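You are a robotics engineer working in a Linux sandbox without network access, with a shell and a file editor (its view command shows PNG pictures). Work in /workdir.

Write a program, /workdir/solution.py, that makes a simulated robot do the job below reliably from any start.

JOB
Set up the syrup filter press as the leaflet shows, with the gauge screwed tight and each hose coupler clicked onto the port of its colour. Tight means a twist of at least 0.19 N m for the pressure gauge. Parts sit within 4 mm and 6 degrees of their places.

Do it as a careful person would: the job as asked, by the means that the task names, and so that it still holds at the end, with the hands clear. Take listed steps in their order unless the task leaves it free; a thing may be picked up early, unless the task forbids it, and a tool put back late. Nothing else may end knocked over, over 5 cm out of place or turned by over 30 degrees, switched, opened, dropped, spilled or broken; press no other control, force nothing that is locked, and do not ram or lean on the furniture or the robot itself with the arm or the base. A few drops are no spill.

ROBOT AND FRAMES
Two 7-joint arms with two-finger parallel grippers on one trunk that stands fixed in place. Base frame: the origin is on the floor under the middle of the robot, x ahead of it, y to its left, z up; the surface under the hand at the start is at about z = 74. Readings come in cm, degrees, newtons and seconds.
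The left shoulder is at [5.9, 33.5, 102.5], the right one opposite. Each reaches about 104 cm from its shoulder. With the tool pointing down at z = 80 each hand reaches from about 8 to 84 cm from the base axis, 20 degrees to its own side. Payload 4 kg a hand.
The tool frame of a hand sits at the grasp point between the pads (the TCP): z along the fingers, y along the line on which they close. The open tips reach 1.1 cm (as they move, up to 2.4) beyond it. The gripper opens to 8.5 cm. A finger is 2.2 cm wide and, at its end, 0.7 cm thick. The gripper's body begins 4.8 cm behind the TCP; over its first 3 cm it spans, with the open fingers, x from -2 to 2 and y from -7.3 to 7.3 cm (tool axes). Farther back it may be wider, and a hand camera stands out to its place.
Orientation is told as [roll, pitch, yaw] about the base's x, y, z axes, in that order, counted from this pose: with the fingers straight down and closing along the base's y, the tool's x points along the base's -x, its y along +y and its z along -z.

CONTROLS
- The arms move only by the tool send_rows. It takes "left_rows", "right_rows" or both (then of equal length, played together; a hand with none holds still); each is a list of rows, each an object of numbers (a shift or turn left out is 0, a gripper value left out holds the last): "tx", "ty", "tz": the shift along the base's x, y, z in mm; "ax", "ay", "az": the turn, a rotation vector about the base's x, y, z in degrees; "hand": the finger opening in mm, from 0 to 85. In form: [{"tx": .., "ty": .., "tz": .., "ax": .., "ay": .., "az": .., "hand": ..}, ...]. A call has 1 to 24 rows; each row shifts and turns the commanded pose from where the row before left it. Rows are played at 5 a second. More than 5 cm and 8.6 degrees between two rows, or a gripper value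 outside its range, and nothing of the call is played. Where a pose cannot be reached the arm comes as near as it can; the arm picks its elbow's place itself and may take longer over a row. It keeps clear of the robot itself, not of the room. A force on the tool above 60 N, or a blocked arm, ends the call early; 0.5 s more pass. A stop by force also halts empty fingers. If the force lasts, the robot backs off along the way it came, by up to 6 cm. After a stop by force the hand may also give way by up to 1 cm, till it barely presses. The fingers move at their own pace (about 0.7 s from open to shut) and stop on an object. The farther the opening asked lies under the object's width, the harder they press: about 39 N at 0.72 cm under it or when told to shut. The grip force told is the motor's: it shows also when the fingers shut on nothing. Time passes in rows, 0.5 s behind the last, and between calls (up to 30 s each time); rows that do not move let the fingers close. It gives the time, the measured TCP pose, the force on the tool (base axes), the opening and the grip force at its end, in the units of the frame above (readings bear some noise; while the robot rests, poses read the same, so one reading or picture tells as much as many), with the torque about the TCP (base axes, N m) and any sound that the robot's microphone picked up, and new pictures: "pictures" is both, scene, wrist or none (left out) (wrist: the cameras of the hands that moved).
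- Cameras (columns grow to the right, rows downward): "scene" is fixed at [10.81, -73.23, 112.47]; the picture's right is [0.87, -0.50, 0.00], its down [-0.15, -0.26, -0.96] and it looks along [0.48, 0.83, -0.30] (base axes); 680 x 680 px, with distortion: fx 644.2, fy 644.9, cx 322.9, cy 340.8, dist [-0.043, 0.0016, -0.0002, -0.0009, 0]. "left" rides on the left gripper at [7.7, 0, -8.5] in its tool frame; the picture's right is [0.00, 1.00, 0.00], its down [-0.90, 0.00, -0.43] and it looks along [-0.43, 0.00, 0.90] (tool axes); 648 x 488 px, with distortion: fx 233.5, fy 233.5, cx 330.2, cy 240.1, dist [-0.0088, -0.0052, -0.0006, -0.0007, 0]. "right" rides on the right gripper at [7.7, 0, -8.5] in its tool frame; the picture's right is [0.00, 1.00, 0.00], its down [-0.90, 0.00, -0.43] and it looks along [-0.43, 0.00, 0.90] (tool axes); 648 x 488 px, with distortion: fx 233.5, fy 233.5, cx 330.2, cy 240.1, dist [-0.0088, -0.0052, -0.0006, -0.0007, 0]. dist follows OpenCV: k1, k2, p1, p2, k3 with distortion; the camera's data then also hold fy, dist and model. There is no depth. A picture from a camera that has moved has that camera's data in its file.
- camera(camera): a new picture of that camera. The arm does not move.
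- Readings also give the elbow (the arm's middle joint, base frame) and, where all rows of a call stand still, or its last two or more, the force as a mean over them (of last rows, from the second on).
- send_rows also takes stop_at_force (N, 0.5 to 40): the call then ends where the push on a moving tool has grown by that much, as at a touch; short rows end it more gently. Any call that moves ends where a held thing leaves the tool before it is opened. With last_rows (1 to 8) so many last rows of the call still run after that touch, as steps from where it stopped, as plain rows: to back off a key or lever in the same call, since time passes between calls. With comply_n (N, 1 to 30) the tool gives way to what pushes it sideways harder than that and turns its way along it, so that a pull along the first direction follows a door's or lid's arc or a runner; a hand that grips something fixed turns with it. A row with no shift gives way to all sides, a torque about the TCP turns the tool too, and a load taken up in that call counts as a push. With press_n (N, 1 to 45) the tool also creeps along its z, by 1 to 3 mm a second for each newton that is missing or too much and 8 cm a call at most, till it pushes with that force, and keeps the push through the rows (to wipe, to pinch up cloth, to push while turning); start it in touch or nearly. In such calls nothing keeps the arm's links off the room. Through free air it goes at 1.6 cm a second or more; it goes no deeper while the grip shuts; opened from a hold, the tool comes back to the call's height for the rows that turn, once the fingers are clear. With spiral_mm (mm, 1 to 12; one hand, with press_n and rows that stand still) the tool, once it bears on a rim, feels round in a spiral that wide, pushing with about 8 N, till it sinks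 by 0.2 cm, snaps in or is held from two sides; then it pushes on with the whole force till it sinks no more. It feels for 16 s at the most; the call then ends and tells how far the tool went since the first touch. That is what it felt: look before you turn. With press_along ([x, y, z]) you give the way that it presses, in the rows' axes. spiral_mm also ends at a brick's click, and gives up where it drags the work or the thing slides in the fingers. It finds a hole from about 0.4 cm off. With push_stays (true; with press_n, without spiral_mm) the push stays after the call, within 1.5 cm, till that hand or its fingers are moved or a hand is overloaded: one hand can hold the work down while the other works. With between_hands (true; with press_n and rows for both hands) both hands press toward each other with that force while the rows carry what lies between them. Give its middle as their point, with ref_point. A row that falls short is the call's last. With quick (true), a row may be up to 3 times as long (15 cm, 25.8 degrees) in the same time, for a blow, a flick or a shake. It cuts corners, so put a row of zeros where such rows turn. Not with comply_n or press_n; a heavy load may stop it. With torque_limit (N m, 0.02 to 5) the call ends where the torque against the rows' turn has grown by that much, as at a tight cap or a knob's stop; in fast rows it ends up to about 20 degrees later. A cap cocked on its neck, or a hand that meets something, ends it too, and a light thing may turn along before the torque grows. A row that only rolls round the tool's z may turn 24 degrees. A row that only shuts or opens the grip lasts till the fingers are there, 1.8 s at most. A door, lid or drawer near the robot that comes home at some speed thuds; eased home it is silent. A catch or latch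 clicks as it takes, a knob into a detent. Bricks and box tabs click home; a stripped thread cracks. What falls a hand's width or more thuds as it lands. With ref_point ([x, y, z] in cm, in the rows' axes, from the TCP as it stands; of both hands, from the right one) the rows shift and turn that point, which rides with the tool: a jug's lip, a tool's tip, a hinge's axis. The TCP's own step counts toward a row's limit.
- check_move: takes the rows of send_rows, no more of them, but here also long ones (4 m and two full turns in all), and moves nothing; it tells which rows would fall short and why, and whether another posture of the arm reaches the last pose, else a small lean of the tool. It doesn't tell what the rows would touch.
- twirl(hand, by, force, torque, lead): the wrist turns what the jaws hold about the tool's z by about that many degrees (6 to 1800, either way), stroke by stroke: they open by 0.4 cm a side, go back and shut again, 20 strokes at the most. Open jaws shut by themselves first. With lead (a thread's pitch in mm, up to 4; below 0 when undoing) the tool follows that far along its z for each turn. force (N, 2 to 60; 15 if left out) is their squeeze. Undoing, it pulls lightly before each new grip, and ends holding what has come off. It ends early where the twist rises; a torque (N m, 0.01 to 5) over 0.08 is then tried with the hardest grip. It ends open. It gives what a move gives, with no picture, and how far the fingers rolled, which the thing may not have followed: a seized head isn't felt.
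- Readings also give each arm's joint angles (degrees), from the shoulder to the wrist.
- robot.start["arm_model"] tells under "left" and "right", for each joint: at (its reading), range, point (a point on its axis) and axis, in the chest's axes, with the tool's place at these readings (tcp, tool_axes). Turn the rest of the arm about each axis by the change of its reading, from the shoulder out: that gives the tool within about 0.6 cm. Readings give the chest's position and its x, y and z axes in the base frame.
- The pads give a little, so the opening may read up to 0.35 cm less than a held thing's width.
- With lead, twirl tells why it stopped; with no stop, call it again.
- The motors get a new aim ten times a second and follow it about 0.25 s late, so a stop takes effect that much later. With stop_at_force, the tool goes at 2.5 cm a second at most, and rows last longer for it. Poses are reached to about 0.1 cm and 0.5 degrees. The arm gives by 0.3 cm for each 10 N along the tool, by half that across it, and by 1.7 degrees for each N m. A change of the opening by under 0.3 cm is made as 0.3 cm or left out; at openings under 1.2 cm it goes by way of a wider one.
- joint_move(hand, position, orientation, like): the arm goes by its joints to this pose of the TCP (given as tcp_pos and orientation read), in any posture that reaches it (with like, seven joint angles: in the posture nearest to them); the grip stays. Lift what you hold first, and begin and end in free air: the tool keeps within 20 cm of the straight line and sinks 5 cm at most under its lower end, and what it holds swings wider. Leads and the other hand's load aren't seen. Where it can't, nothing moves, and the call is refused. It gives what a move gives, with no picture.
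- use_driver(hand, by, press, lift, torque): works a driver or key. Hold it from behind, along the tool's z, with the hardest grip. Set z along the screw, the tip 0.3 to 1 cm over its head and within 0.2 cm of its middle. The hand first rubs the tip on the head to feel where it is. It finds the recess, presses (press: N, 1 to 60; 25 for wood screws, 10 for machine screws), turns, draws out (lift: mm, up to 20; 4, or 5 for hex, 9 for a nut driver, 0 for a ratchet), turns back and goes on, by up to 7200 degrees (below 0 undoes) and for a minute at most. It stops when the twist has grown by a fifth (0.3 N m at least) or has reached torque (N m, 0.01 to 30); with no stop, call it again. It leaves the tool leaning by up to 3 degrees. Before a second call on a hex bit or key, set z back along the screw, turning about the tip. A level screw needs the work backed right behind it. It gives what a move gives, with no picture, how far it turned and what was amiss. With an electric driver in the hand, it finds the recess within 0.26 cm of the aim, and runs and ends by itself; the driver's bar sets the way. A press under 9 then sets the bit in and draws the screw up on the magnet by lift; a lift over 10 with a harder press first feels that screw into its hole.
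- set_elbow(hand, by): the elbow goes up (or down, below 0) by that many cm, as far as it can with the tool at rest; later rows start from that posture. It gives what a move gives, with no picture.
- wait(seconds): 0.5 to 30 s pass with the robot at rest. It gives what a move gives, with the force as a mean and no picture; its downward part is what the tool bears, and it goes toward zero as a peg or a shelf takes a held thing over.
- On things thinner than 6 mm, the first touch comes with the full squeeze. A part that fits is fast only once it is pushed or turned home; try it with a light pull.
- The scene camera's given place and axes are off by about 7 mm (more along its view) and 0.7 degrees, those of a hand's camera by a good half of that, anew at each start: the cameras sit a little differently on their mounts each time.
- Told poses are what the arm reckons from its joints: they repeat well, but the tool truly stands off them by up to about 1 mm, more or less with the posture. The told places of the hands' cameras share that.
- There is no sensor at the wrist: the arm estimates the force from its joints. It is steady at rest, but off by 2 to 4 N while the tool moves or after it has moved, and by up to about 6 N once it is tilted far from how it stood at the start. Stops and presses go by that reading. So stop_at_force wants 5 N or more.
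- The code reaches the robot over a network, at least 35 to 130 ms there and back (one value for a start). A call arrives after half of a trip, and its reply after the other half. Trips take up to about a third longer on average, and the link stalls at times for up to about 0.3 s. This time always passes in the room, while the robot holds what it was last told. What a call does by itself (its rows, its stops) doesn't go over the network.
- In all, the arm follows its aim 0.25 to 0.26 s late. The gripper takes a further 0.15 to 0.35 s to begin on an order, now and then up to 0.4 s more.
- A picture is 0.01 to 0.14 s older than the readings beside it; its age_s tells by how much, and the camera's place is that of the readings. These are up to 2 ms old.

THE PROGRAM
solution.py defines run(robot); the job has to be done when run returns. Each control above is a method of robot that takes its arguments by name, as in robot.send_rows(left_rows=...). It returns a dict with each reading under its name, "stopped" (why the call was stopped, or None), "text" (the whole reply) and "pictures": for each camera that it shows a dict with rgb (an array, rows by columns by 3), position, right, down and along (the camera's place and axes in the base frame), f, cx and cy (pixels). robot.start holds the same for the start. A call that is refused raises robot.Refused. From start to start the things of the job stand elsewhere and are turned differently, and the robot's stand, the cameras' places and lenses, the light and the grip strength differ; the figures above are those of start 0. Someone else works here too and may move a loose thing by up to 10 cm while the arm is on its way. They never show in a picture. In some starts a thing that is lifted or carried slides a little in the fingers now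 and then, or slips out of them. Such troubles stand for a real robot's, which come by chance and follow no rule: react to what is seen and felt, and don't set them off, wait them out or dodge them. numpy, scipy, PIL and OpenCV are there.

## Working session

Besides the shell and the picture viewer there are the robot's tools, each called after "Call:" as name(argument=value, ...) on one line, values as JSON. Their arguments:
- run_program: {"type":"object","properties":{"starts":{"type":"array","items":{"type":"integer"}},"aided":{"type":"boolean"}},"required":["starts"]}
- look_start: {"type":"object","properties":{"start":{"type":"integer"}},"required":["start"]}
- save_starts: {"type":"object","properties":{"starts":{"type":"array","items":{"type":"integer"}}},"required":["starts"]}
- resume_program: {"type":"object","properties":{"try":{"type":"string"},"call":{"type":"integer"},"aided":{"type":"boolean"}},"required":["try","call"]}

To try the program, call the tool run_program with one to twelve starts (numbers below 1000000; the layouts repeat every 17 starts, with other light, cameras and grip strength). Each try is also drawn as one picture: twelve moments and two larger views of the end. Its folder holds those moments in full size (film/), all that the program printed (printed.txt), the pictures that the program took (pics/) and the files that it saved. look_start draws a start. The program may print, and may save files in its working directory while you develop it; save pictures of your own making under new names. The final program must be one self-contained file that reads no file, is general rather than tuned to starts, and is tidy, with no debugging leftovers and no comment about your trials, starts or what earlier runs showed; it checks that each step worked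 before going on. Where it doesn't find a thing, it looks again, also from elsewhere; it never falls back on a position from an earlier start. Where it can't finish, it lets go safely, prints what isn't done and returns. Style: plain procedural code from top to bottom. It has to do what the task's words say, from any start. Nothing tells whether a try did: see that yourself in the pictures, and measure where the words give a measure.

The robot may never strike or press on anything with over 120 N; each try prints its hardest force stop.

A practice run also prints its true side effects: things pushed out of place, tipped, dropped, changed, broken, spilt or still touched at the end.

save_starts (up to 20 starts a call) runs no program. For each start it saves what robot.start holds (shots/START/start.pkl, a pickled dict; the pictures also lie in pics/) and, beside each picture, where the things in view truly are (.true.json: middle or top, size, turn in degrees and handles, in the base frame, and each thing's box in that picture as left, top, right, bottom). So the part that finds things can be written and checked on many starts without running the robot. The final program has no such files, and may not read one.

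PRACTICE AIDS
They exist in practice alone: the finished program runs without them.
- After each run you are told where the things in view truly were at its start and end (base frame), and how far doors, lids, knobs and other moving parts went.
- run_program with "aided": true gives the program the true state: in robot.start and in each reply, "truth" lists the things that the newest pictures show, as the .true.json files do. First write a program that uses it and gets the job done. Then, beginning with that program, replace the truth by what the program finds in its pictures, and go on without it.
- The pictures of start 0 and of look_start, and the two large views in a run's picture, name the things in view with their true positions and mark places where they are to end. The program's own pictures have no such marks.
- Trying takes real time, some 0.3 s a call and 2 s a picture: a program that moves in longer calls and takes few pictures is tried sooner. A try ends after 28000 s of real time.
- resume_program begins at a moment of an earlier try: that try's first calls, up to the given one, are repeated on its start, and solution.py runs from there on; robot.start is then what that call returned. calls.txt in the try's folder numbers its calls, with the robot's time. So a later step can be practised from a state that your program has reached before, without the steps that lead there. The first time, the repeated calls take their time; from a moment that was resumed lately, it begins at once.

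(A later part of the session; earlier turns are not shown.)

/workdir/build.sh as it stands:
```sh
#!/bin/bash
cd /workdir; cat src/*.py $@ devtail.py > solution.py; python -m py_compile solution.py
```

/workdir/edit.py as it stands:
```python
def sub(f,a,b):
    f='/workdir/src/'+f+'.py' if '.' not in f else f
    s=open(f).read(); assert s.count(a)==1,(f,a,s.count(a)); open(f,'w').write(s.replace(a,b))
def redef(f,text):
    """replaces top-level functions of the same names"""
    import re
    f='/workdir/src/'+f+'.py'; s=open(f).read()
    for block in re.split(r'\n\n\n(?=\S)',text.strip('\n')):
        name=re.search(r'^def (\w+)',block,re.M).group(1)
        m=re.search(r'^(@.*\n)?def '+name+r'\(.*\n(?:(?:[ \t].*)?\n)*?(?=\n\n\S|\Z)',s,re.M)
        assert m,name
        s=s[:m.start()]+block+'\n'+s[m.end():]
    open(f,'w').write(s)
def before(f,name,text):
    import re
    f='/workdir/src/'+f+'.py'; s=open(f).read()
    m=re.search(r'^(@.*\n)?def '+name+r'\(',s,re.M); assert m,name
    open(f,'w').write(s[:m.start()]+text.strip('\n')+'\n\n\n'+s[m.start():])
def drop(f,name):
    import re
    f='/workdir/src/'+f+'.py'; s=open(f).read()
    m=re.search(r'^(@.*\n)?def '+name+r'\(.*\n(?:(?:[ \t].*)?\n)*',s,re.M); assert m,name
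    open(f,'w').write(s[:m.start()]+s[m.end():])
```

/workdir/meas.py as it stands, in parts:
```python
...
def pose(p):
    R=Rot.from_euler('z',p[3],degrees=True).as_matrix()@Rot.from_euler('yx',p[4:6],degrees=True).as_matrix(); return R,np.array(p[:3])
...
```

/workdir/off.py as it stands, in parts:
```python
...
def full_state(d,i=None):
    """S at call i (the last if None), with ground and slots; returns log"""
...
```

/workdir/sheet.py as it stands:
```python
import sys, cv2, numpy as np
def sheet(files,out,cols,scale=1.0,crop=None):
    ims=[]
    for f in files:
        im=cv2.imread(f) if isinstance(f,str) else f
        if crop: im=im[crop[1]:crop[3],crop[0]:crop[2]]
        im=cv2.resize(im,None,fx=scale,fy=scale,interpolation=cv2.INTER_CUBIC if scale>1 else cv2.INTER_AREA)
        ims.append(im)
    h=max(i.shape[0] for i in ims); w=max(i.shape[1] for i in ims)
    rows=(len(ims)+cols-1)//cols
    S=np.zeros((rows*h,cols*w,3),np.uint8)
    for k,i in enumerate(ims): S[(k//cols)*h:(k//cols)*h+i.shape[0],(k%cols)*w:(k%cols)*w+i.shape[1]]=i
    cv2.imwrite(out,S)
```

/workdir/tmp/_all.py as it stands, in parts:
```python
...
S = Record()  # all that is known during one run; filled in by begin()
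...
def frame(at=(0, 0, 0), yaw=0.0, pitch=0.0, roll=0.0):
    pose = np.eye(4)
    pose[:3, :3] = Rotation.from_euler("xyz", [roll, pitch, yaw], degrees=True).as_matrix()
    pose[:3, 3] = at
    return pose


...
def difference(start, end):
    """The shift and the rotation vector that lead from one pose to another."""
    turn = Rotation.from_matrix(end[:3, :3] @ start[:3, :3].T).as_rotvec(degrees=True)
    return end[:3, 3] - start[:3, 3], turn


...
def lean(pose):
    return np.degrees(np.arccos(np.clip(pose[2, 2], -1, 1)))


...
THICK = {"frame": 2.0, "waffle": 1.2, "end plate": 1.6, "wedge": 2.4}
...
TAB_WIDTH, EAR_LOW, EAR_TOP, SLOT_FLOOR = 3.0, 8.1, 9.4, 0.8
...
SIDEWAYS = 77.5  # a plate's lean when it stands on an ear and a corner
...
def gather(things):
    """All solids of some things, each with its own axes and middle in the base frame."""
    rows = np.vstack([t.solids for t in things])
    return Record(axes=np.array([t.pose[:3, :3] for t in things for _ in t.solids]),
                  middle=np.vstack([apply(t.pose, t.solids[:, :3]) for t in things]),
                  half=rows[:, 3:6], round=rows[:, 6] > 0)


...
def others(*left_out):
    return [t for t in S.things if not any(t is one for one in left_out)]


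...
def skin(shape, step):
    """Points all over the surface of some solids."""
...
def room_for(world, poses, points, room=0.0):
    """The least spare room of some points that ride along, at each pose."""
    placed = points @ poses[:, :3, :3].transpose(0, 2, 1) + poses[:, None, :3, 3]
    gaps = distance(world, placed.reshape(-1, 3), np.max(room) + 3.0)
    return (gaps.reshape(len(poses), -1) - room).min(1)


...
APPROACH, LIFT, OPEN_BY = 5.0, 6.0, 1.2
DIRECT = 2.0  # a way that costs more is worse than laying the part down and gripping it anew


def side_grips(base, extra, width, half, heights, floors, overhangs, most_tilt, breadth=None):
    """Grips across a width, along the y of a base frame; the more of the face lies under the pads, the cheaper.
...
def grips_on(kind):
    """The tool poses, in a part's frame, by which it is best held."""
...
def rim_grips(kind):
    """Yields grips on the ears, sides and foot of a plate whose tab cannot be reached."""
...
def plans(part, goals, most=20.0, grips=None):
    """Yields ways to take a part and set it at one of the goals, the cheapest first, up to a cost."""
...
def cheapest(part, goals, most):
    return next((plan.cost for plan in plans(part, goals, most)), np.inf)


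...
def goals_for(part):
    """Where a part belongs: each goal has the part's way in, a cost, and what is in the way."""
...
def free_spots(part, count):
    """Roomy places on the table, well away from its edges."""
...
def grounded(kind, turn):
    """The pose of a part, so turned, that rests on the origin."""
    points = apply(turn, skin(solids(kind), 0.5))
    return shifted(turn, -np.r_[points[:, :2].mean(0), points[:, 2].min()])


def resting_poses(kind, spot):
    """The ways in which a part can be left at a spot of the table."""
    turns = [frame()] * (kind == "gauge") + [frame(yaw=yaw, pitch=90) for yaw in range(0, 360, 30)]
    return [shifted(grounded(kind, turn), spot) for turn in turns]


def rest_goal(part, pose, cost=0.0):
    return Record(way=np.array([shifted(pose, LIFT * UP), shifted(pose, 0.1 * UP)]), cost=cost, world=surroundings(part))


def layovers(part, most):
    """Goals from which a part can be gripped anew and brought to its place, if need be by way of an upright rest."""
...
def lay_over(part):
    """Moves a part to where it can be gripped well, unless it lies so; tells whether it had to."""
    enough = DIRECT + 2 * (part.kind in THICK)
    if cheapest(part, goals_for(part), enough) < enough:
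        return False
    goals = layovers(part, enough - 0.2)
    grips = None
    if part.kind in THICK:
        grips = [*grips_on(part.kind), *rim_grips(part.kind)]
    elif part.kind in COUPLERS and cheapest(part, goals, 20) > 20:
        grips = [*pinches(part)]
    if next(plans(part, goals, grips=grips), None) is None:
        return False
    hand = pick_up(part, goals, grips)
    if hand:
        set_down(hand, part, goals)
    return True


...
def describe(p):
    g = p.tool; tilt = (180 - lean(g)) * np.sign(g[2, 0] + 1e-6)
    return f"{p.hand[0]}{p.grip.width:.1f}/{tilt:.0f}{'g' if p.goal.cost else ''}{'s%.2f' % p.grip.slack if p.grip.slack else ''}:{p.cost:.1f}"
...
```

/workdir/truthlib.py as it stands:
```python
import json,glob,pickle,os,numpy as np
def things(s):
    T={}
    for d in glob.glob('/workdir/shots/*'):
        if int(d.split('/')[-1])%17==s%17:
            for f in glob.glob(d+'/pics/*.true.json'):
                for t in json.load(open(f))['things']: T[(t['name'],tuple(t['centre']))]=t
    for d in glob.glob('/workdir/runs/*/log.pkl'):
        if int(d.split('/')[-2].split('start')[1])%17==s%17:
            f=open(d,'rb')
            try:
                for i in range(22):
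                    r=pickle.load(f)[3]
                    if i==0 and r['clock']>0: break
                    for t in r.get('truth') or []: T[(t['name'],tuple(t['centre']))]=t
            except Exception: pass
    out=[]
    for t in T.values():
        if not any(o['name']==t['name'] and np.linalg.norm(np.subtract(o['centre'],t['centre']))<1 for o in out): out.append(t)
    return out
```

View /workdir/tmp/s.png

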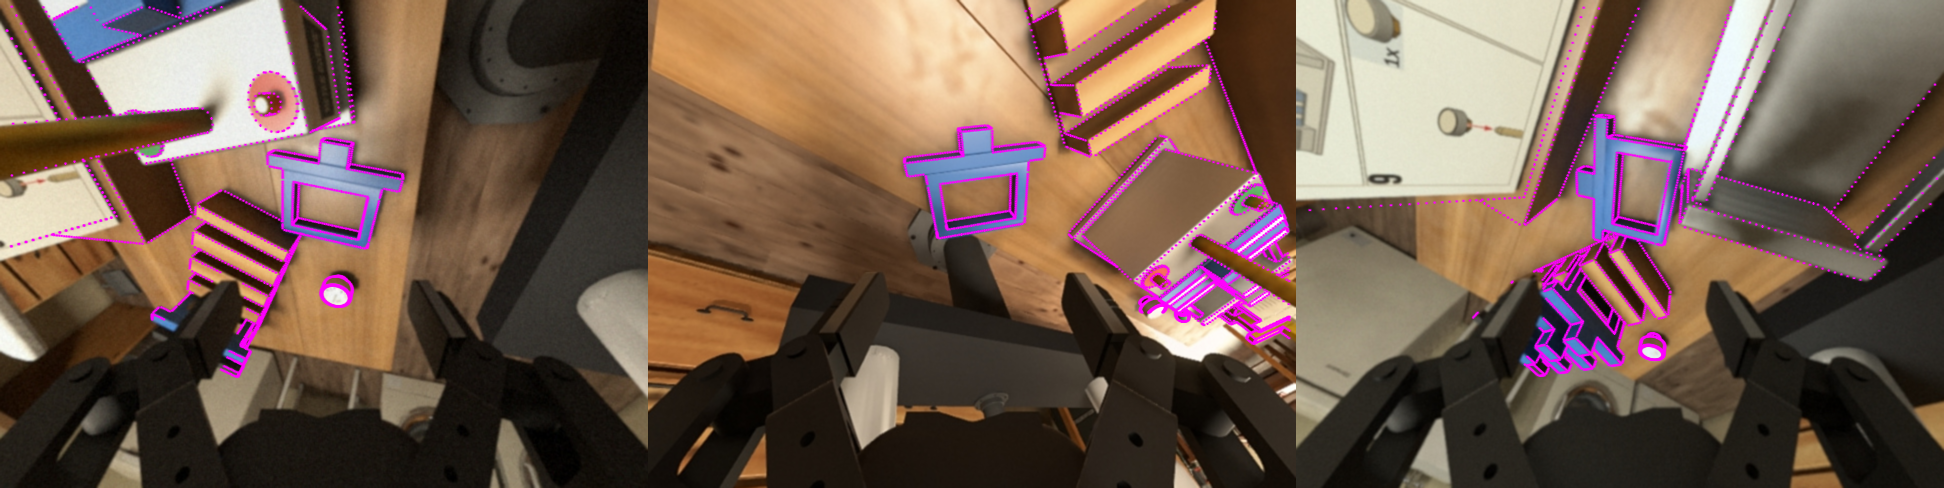

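```bash
cd /workdir && ./py - <<'E'
from edit import *
redef('d_plan','''def rim_grips(kind):
    """Yields grips on the ears, sides and foot of a plate, and on a frame's bars, for when its tab is out of reach."""
    half, ear = THICK[kind] / 2, frame((0, 0, (EAR_LOW + EAR_TOP) / 2), roll=-90)
    yield from side_grips(ear, 1, EAR_TOP - EAR_LOW, half, (5.45, 7.2), (5.7,), (-0.25, 0.25, 0.75), 90)
    upper, lower = [(5.45, 6.3, -90), (7.2, 8.75, -90), (4.5, EAR_TOP, 0)], [(5.45, 2, -90), (0, 0, 180), (4, 0, 180)]
    for y, z, roll in upper + lower * (kind != "wedge"):
        rim = frame((0, y, z), roll=roll) @ frame(yaw=90)
        yield from side_grips(rim, 1, THICK[kind], 1.5, (-2.5, 0), (-2.5,), (0,), 50)
    bars = [(4.83, 4.6, 0, 1.25), (0, 0.65, 90, 1.3), (2.8, 8.15, 90, 2.5)] * (kind == "frame")
    for (y, z, yaw, width), pitch in product(bars, (90, -90)):
        face = frame((0, y, z), pitch=pitch) @ frame(yaw=yaw)
        yield from side_grips(face, 0.8, width, 1.1, (-half, half), (0.3 - half,), (0,), 40)
''')
redef('d_plan','''def layovers(part, most):
    """Goals at which a part can be left to be gripped anew, each with the cost of bringing it on from there."""
    found, present, goals = [], part.pose, goals_for(part)
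    rolls = (0, SIDEWAYS, -SIDEWAYS) if part.kind in THICK else ()
    groups = [(-0.2, [part.slot @ grounded(part.kind, frame(roll=roll)) for roll in rolls])]
    groups += [(0.8, resting_poses(part.kind, spot)) for spot in free_spots(part, 5)]
    for room, poses in groups:
        for part.pose in poses if sum(goal.cost < 2 * most for goal in found) < 8 else ():
            if room_for(gather(others(part)), part.pose[None], skin(part.solids, 1.0))[0] > room:
                upright = [goal for goal in found if lean(goal.way[-1]) < 80]
                cost = min(cheapest(part, goals, most), 0.5 + cheapest(part, upright, 2 * most), 3 * most)
                found.append(rest_goal(part, part.pose, cost + 0.02 * norm(difference(present, part.pose)[0])))
    part.pose = present
    return found
''')
E
./py - <<'E'
from off import *
for r in (1,3,9):
    L=full_state(f'020_start{r}'); t0=time.time()
    p=[t for t in S.things if t.kind=='frame' and lean(t.pose)>10][0]
    print(list(free_spots(p,5)))
    G=layovers(p,3.8); print(r,len(G),p.pose[:3,3],p.pose[:3,2],[(g.way[-1][:3,3].round(),float(lean(g.way[-1]).round()),float(round(g.cost,1))) for g in G if g.cost<8],time.time()-t0)
    for pl in islice(plans(p,G,grips=[*grips_on(p.kind),*rim_grips(p.kind)]),2): print('   ',describe(pl),pl.goal.way[-1][:3,3].round(),pl.goal.way[-1][:3,2],round(pl.goal.cost,1),time.time()-t0)
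E
```

```text
[array([71.14, 37.05, 74.  ]), array([39.14, 23.05, 74.  ]), array([ 70.14, -29.95,  74.  ]), array([36.14, -9.95, 74.  ]), array([ 42.14, -28.95,  74.  ])]
1 25 [41.01 28.53 74.97] [-0.13 -0.99  0.  ] [(array([55., 38., 75.]), 0.0, 0.9), (array([60., 35., 80.]), 78.0, 2.3), (array([50., 40., 80.]), 77.0, 3.4), (array([ 70., -24.,  75.]), 90.0, 2.3)] 6.717215299606323
    r2.5/90g:3.6 [ 70. -24.  75.] [-0. -1.  0.] 2.3 7.259628057479858
    r2.5/90g:3.6 [ 70. -24.  75.] [-0. -1.  0.] 2.3 7.259876728057861
[array([77.18, 31.84, 74.  ]), array([ 67.18, -35.16,  74.  ]), array([45.18, 21.84, 74.  ]), array([ 56.18, -16.16,  74.  ]), array([ 43.18, -23.16,  74.  ])]
3 24 [36.85 29.35 74.86] [0.82 0.57 0.02] [(array([62., 34., 75.]), 0.0, 1.0), (array([66., 31., 80.]), 78.0, 2.4), (array([57., 36., 80.]), 77.0, 4.1), (array([ 70., -30.,  75.]), 90.0, 2.4), (array([ 67., -29.,  75.]), 90.0, 2.4)] 5.564455270767212
    r1.2/-100g:4.6 [ 70. -30.  75.] [-0.5  -0.87  0.  ] 2.4 6.045273303985596
    l1.2/90g:13.8 [74. 37. 75.] [ 0.5  -0.87  0.  ] 12.2 6.172618865966797
[array([31.14, 29.22, 74.  ]), array([61.14, 43.22, 74.  ]), array([28.14, -8.78, 74.  ]), array([49.14, 27.22, 74.  ]), array([ 36.14, -24.78,  74.  ])]
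9 37 [42.64 24.42 76.31] [ 0.91  0.41 -0.1 ] [(array([41., 37., 75.]), 0.0, 0.9), (array([46., 35., 80.]), 77.0, 1.1), (array([36., 40., 80.]), 78.0, 3.5), (array([31., -4., 75.]), 90.0, 2.7)] 8.714832544326782
    l1.3/90g:5.7 [36. 40. 80.] [ 0.86 -0.46  0.22] 3.5 9.20852255821228
    l1.3/90g:13.2 [31. 35. 75.] [-0. -1.  0.] 11.7 9.286366701126099
```

```bash
cd /workdir && ./py - <<'E'
from edit import *
sub('d_plan','''                cost = min(cheapest(part, goals, most), 0.5 + cheapest(part, upright, 2 * most), 3 * most)
                found.append(rest_goal(part, part.pose, cost + 0.02 * norm(difference(present, part.pose)[0])))
''','''                onward = min(cheapest(part, goals, most), 0.5 + cheapest(part, upright, 2 * most))
                far = 0.02 * norm(difference(present, part.pose)[0])
                found.append(rest_goal(part, part.pose, min(onward + far, ANYWHERE_ELSE - far)))
''')
sub('d_plan','''DIRECT = 2.0  # a way that costs more is worse than laying the part down and gripping it anew
''','''DIRECT = 2.0  # a way that costs more is worse than laying the part down and gripping it anew
ANYWHERE_ELSE = 12.0  # the cost of a rest from which the part will have to be laid down once more
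''')
sub('d_plan','sum(goal.cost < 2 * most for goal in found) < 8','sum(goal.cost < ANYWHERE_ELSE - 2 for goal in found) < 8')
sub('f_steps','''    enough = DIRECT + 2 * (part.kind in THICK)
    if cheapest(part, goals_for(part), enough) < enough:
''','''    enough, direct = DIRECT + 2 * (part.kind in THICK), cheapest(part, goals_for(part), 20)
    if direct < enough:
''')
sub('f_steps','''    if next(plans(part, goals, grips=grips), None) is None:
''','''    plan = next(plans(part, goals, grips=grips), None)
    if plan is None or plan.goal.cost > direct + 1.5:
''')
E
(timeout 560 ./py t_flat.py 1 40 > tmp/o1.txt &  timeout 560 ./py t_flat.py 2 40 > tmp/o2.txt; wait); cat tmp/o1.txt tmp/o2.txt | cut -c1-130
```

```text
8 4 frame [33. 31. 74.] tab to -38.0 - 30 l1.3/90g:3.7 [47. 42. 75.] 0.0 0.9 7
13 3 waffle [32.  2. 74.] tab to -101.0 l3.0/60:2.2 0
4 3 waffle [ 55. -10.  74.] tab to 164.0 l3.0/-60:2.2 0
6 8 wedge [ 41. -39.  74.] tab to 7.0 - 22 r3.0/80g:2.3 [ 70. -25.  75.] 90.0 1.6 13
9 1 waffle [27. -1. 74.] tab to 118.0 - 38 l3.0/-90g:12.4 [64. 48. 75.] 90.0 10.7 20
2 6 frame [67. 38. 74.] tab to 147.0 - 27 l3.0/-90g:3.7 [75. 25. 75.] 90.0 2.7 9
3 4 frame [34. 36. 74.] tab to -23.0 - 23 r2.5/90g:3.9 [ 70. -29.  75.] 90.0 2.6 5
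14 8 wedge [ 58. -45.  74.] tab to -96.0 r3.0/50:0.7 0
10 7 end plate [32. 44. 74.] tab to -81.0 - 26 l3.0/70g:3.4 [65. 33. 75.] 90.0 1.9 10
15 2 frame [63. 29. 74.] tab to 166.0 - 21 l1.3/90g:3.4 [49. 26. 75.] 0.0 0.9 7
14 6 frame [62. 39. 74.] tab to 67.0 - 22 l1.3/90g:3.2 [42. 24. 75.] 90.0 1.5 8
11 7 end plate [29. 28. 74.] tab to 40.0 - 33 r3.0/90g:4.1 [ 57. -26.  75.] 90.0 2.7 17
16 4 frame [42. 82. 74.] tab to -129.0 - 23 l3.0/-90g:3.5 [62. 18. 75.] 90.0 2.4 6
5 7 end plate [38. 40. 74.] tab to -34.0 - 15 l3.0/80g:3.4 [60. 32. 80.] 78.0 1.8 9
2 0 frame [63. 30. 74.] tab to 149.0 - 39 l1.2/-90g:2.6 [75. 25. 75.] 90.0 1.4 13
8 0 frame [30. 28. 74.] tab to 91.0 l3.0/50:1.5 0
0 1 waffle [ 42. -19.  74.] tab to 114.0 r3.0/60:1.7 0
13 1 waffle [33.  4. 74.] tab to 107.0 - 31 r3.0/90g:4.6 [38. -4. 75.] 90.0 3.2 20
6 3 waffle [ 32. -37.  74.] tab to -89.0 r3.0/60:2.2 0
2 3 waffle [ 35. -12.  74.] tab to 99.0 r3.0/60:2.0 0
16 6 frame [43. 96. 74.] tab to 72.0 - 23 l1.3/90g:11.7 [62.  7. 75.] 90.0 10.3 5
8 3 waffle [ 30. -25.  74.] tab to -7.0 - 29 l3.0/-90g:4.5 [62. 40. 75.] 90.0 3.3 16
8 5 waffle [ 28. -27.  74.] tab to 129.0 l3.0/-70:2.0 0
9 4 frame [30. 28. 74.] tab to 163.0 - 38 r2.5/90g:5.6 [31. -4. 75.] 90.0 4.0 11
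13 5 waffle [ 60. -32.  74.] tab to -175.0 - 31 r3.0/-90g:2.9 [ 61. -31.  75.] 90.0 1.6 20
6 0 frame [64. 34. 74.] tab to -89.0 - 25 l1.2/-110g:5.7 [39. 30. 80.] 78.0 3.8 7
2 7 end plate [64. 40. 74.] tab to 64.0 - 27 l3.0/80g:3.4 [56. 43. 80.] 78.0 1.6 16
10 0 frame [28. 20. 74.] tab to 112.0 - 38 r3.0/90g:3.3 [ 63. -25.  75.] 90.0 2.4 12
8 4 frame [60. 44. 74.] tab to 15.0 - 30 l3.0/90g:2.1 [62. 40. 75.] 90.0 1.3 7
4 4 frame [53. 25. 74.] tab to 29.0 l3.0/70:1.5 0
3 5 waffle [ 66. -44.  74.] tab to 28.0 - 24 r3.0/90g:3.0 [ 67. -28.  75.] 90.0 1.9 11
8 1 waffle [ 63. -21.  74.] tab to 0.0 - 28 r1.3/90g:3.7 [ 46. -16.  75.] 0.0 0.9 17
14 0 frame [69. 34. 74.] tab to 138.0 l3.0/-50:1.6 0
4 0 frame [55. 29. 74.] tab to -102.0 l3.0/60:0.9 0
2 1 waffle [36. -5. 74.] tab to 42.0 - 15 l1.3/90g:4.8 [ 34. -17.  75.] 90.0 2.1 10
15 0 frame [35. 14. 74.] tab to -145.0 l3.0/60:1.5 0
13 1 waffle [33.  5. 74.] tab to -154.0 l3.0/60:2.7 0
12 0 frame [56. 33. 74.] tab to -65.0 - 28 l3.0/70g:1.9 [57. 36. 75.] 90.0 1.1 7
4 6 frame [52. 25. 74.] tab to -23.0 - 15 l2.5/90g:2.5 [62. 21. 75.] 90.0 1.2 3
14 8 wedge [ 68. -42.  74.] tab to -13.0 - 19 r3.0/90g:1.9 [ 63. -25.  75.] 90.0 1.0 15
14 2 frame [67. 35. 74.] tab to 139.0 - 22 l3.0/80g:2.4 [64. 30. 75.] 90.0 1.5 8
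11 8 wedge [ 58. -36.  74.] tab to -153.0 r3.0/-80:1.5 0
14 5 waffle [ 37. -11.  74.] tab to 132.0 r3.0/-70:1.7 0
13 4 frame [34. 42. 74.] tab to -159.0 - 32 l1.3/90g:3.3 [52. 37. 75.] 0.0 0.8 9
1 6 frame [35. 27. 74.] tab to -148.0 r3.0/-70:1.1 0
9 5 waffle [30. -6. 74.] tab to -155.0 - 38 l3.0/90g:11.9 [64. 48. 75.] 90.0 10.8 21
0 8 wedge [ 74. -42.  74.] tab to 88.0 r3.0/-70:1.0 0
13 5 waffle [ 60. -26.  74.] tab to 126.0 l3.0/-70:1.5 0
8 7 end plate [39. 61. 74.] tab to 39.0 - 28 l3.0/70g:2.7 [62. 40. 75.] 90.0 1.8 13
2 3 waffle [36. -5. 74.] tab to 5.0 - 15 r3.0/90g:3.4 [ 34. -17.  75.] 90.0 2.2 9
4 8 wedge [ 71. -48.  74.] tab to -157.0 - 22 r3.0/50g:1.3 [ 78. -36.  80.] 78.0 0.7 6
2 1 waffle [36. -2. 74.] tab to 137.0 r3.0/60:1.9 0
16 0 frame [37. 71. 74.] tab to -23.0 - 23 l3.0/90g:3.3 [62. 18. 75.] 90.0 2.4 6
10 6 frame [26. 40. 74.] tab to 77.0 l3.0/50:1.2 0
14 7 end plate [65. 42. 74.] tab to 28.0 - 15 l1.3/90g:3.3 [41. 46. 75.] 0.0 0.9 7
6 3 waffle [ 35. -30.  74.] tab to 25.0 - 25 r3.0/70g:3.9 [ 70. -26.  75.] 90.0 2.6 10
0 3 waffle [ 43. -14.  74.] tab to 93.0 - 31 r1.3/90g:5.7 [45. 25. 75.] 90.0 2.8 20
6 7 end plate [32. 43. 74.] tab to -75.0 r3.0/-60:1.1 0
7 3 waffle [ 79. -33.  74.] tab to -64.0 - 27 NONE 9
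0 5 waffle [ 74. -29.  74.] tab to 5.0 - 27 NONE 15
3 6 frame [36. 47. 74.] tab to -101.0 r3.0/-60:1.1 0
12 8 wedge [ 55. -37.  74.] tab to -44.0 r3.0/70:0.7 0
2 4 frame [70. 41. 74.] tab to 41.0 - 39 l1.3/90g:3.3 [48. 35. 75.] 0.0 0.9 12
10 4 frame [31. 40. 74.] tab to 178.0 - 25 l1.3/90g:2.8 [45. 32. 75.] 0.0 0.7 6
12 0 frame [56. 34. 74.] tab to 159.0 - 28 l3.0/-90g:2.0 [63. 30. 75.] 90.0 1.0 6
9 4 frame [25. 40. 74.] tab to -70.0 - 38 r1.2/60g:4.5 [51. 44. 80.] 78.0 2.5 11
1 3 waffle [34. -8. 74.] tab to 60.0 - 17 l3.0/-90g:12.0 [72. 44. 75.] 90.0 10.6 10
4 1 waffle [ 54. -11.  74.] tab to -172.0 l3.0/60:1.6 0
1 4 frame [32. 25. 74.] tab to -105.0 - 24 r3.0/-90g:3.5 [ 70. -23.  75.] 90.0 2.4 7
6 0 frame [32. 15. 74.] tab to -15.0 - 25 l1.3/90g:3.1 [43. 27. 75.] 0.0 0.9 7
12 2 frame [60. 26. 74.] tab to -100.0 - 28 l1.2/90g:2.3 [57. 36. 75.] 90.0 1.1 7
10 3 waffle [ 28. -34.  74.] tab to -22.0 - 37 l1.3/90g:5.8 [ 32. -37.  75.] 90.0 3.1 19
9 8 wedge [ 24. -29.  74.] tab to 97.0 - 13 r3.0/50g:1.7 [ 50. -26.  75.] 0.0 0.8 7
14 3 waffle [ 37. -31.  74.] tab to 177.0 - 31 l3.0/60g:3.0 [ 49. -24.  75.] 0.0 0.9 18
6 8 wedge [ 33. -42.  74.] tab to -4.0 - 22 r3.0/70g:2.2 [ 62. -36.  80.] 78.0 1.2 15
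8 8 wedge [ 31. -34.  74.] tab to 31.0 l3.0/-60:1.4 0
6 8 wedge [ 41. -48.  74.] tab to 7.0 r3.0/50:0.8 0
11 0 frame [28. 24. 74.] tab to 123.0 - 32 r3.0/90g:3.3 [ 57. -26.  75.] 90.0 2.3 13
2 7 end plate [56. 55. 74.] tab to -99.0 - 27 l3.0/80g:4.2 [62. 25. 75.] 90.0 3.2 18
3 3 waffle [ 32. -40.  74.] tab to -0.0 - 24 r1.3/90g:14.1 [ 62. -31.  75.] 90.0 11.3 11
```

```bash
cd /workdir && ./build.sh && python -c "import ast;ast.parse(open('solution.py').read())" && grep -c DROPS solution.py
```

```text
0
```

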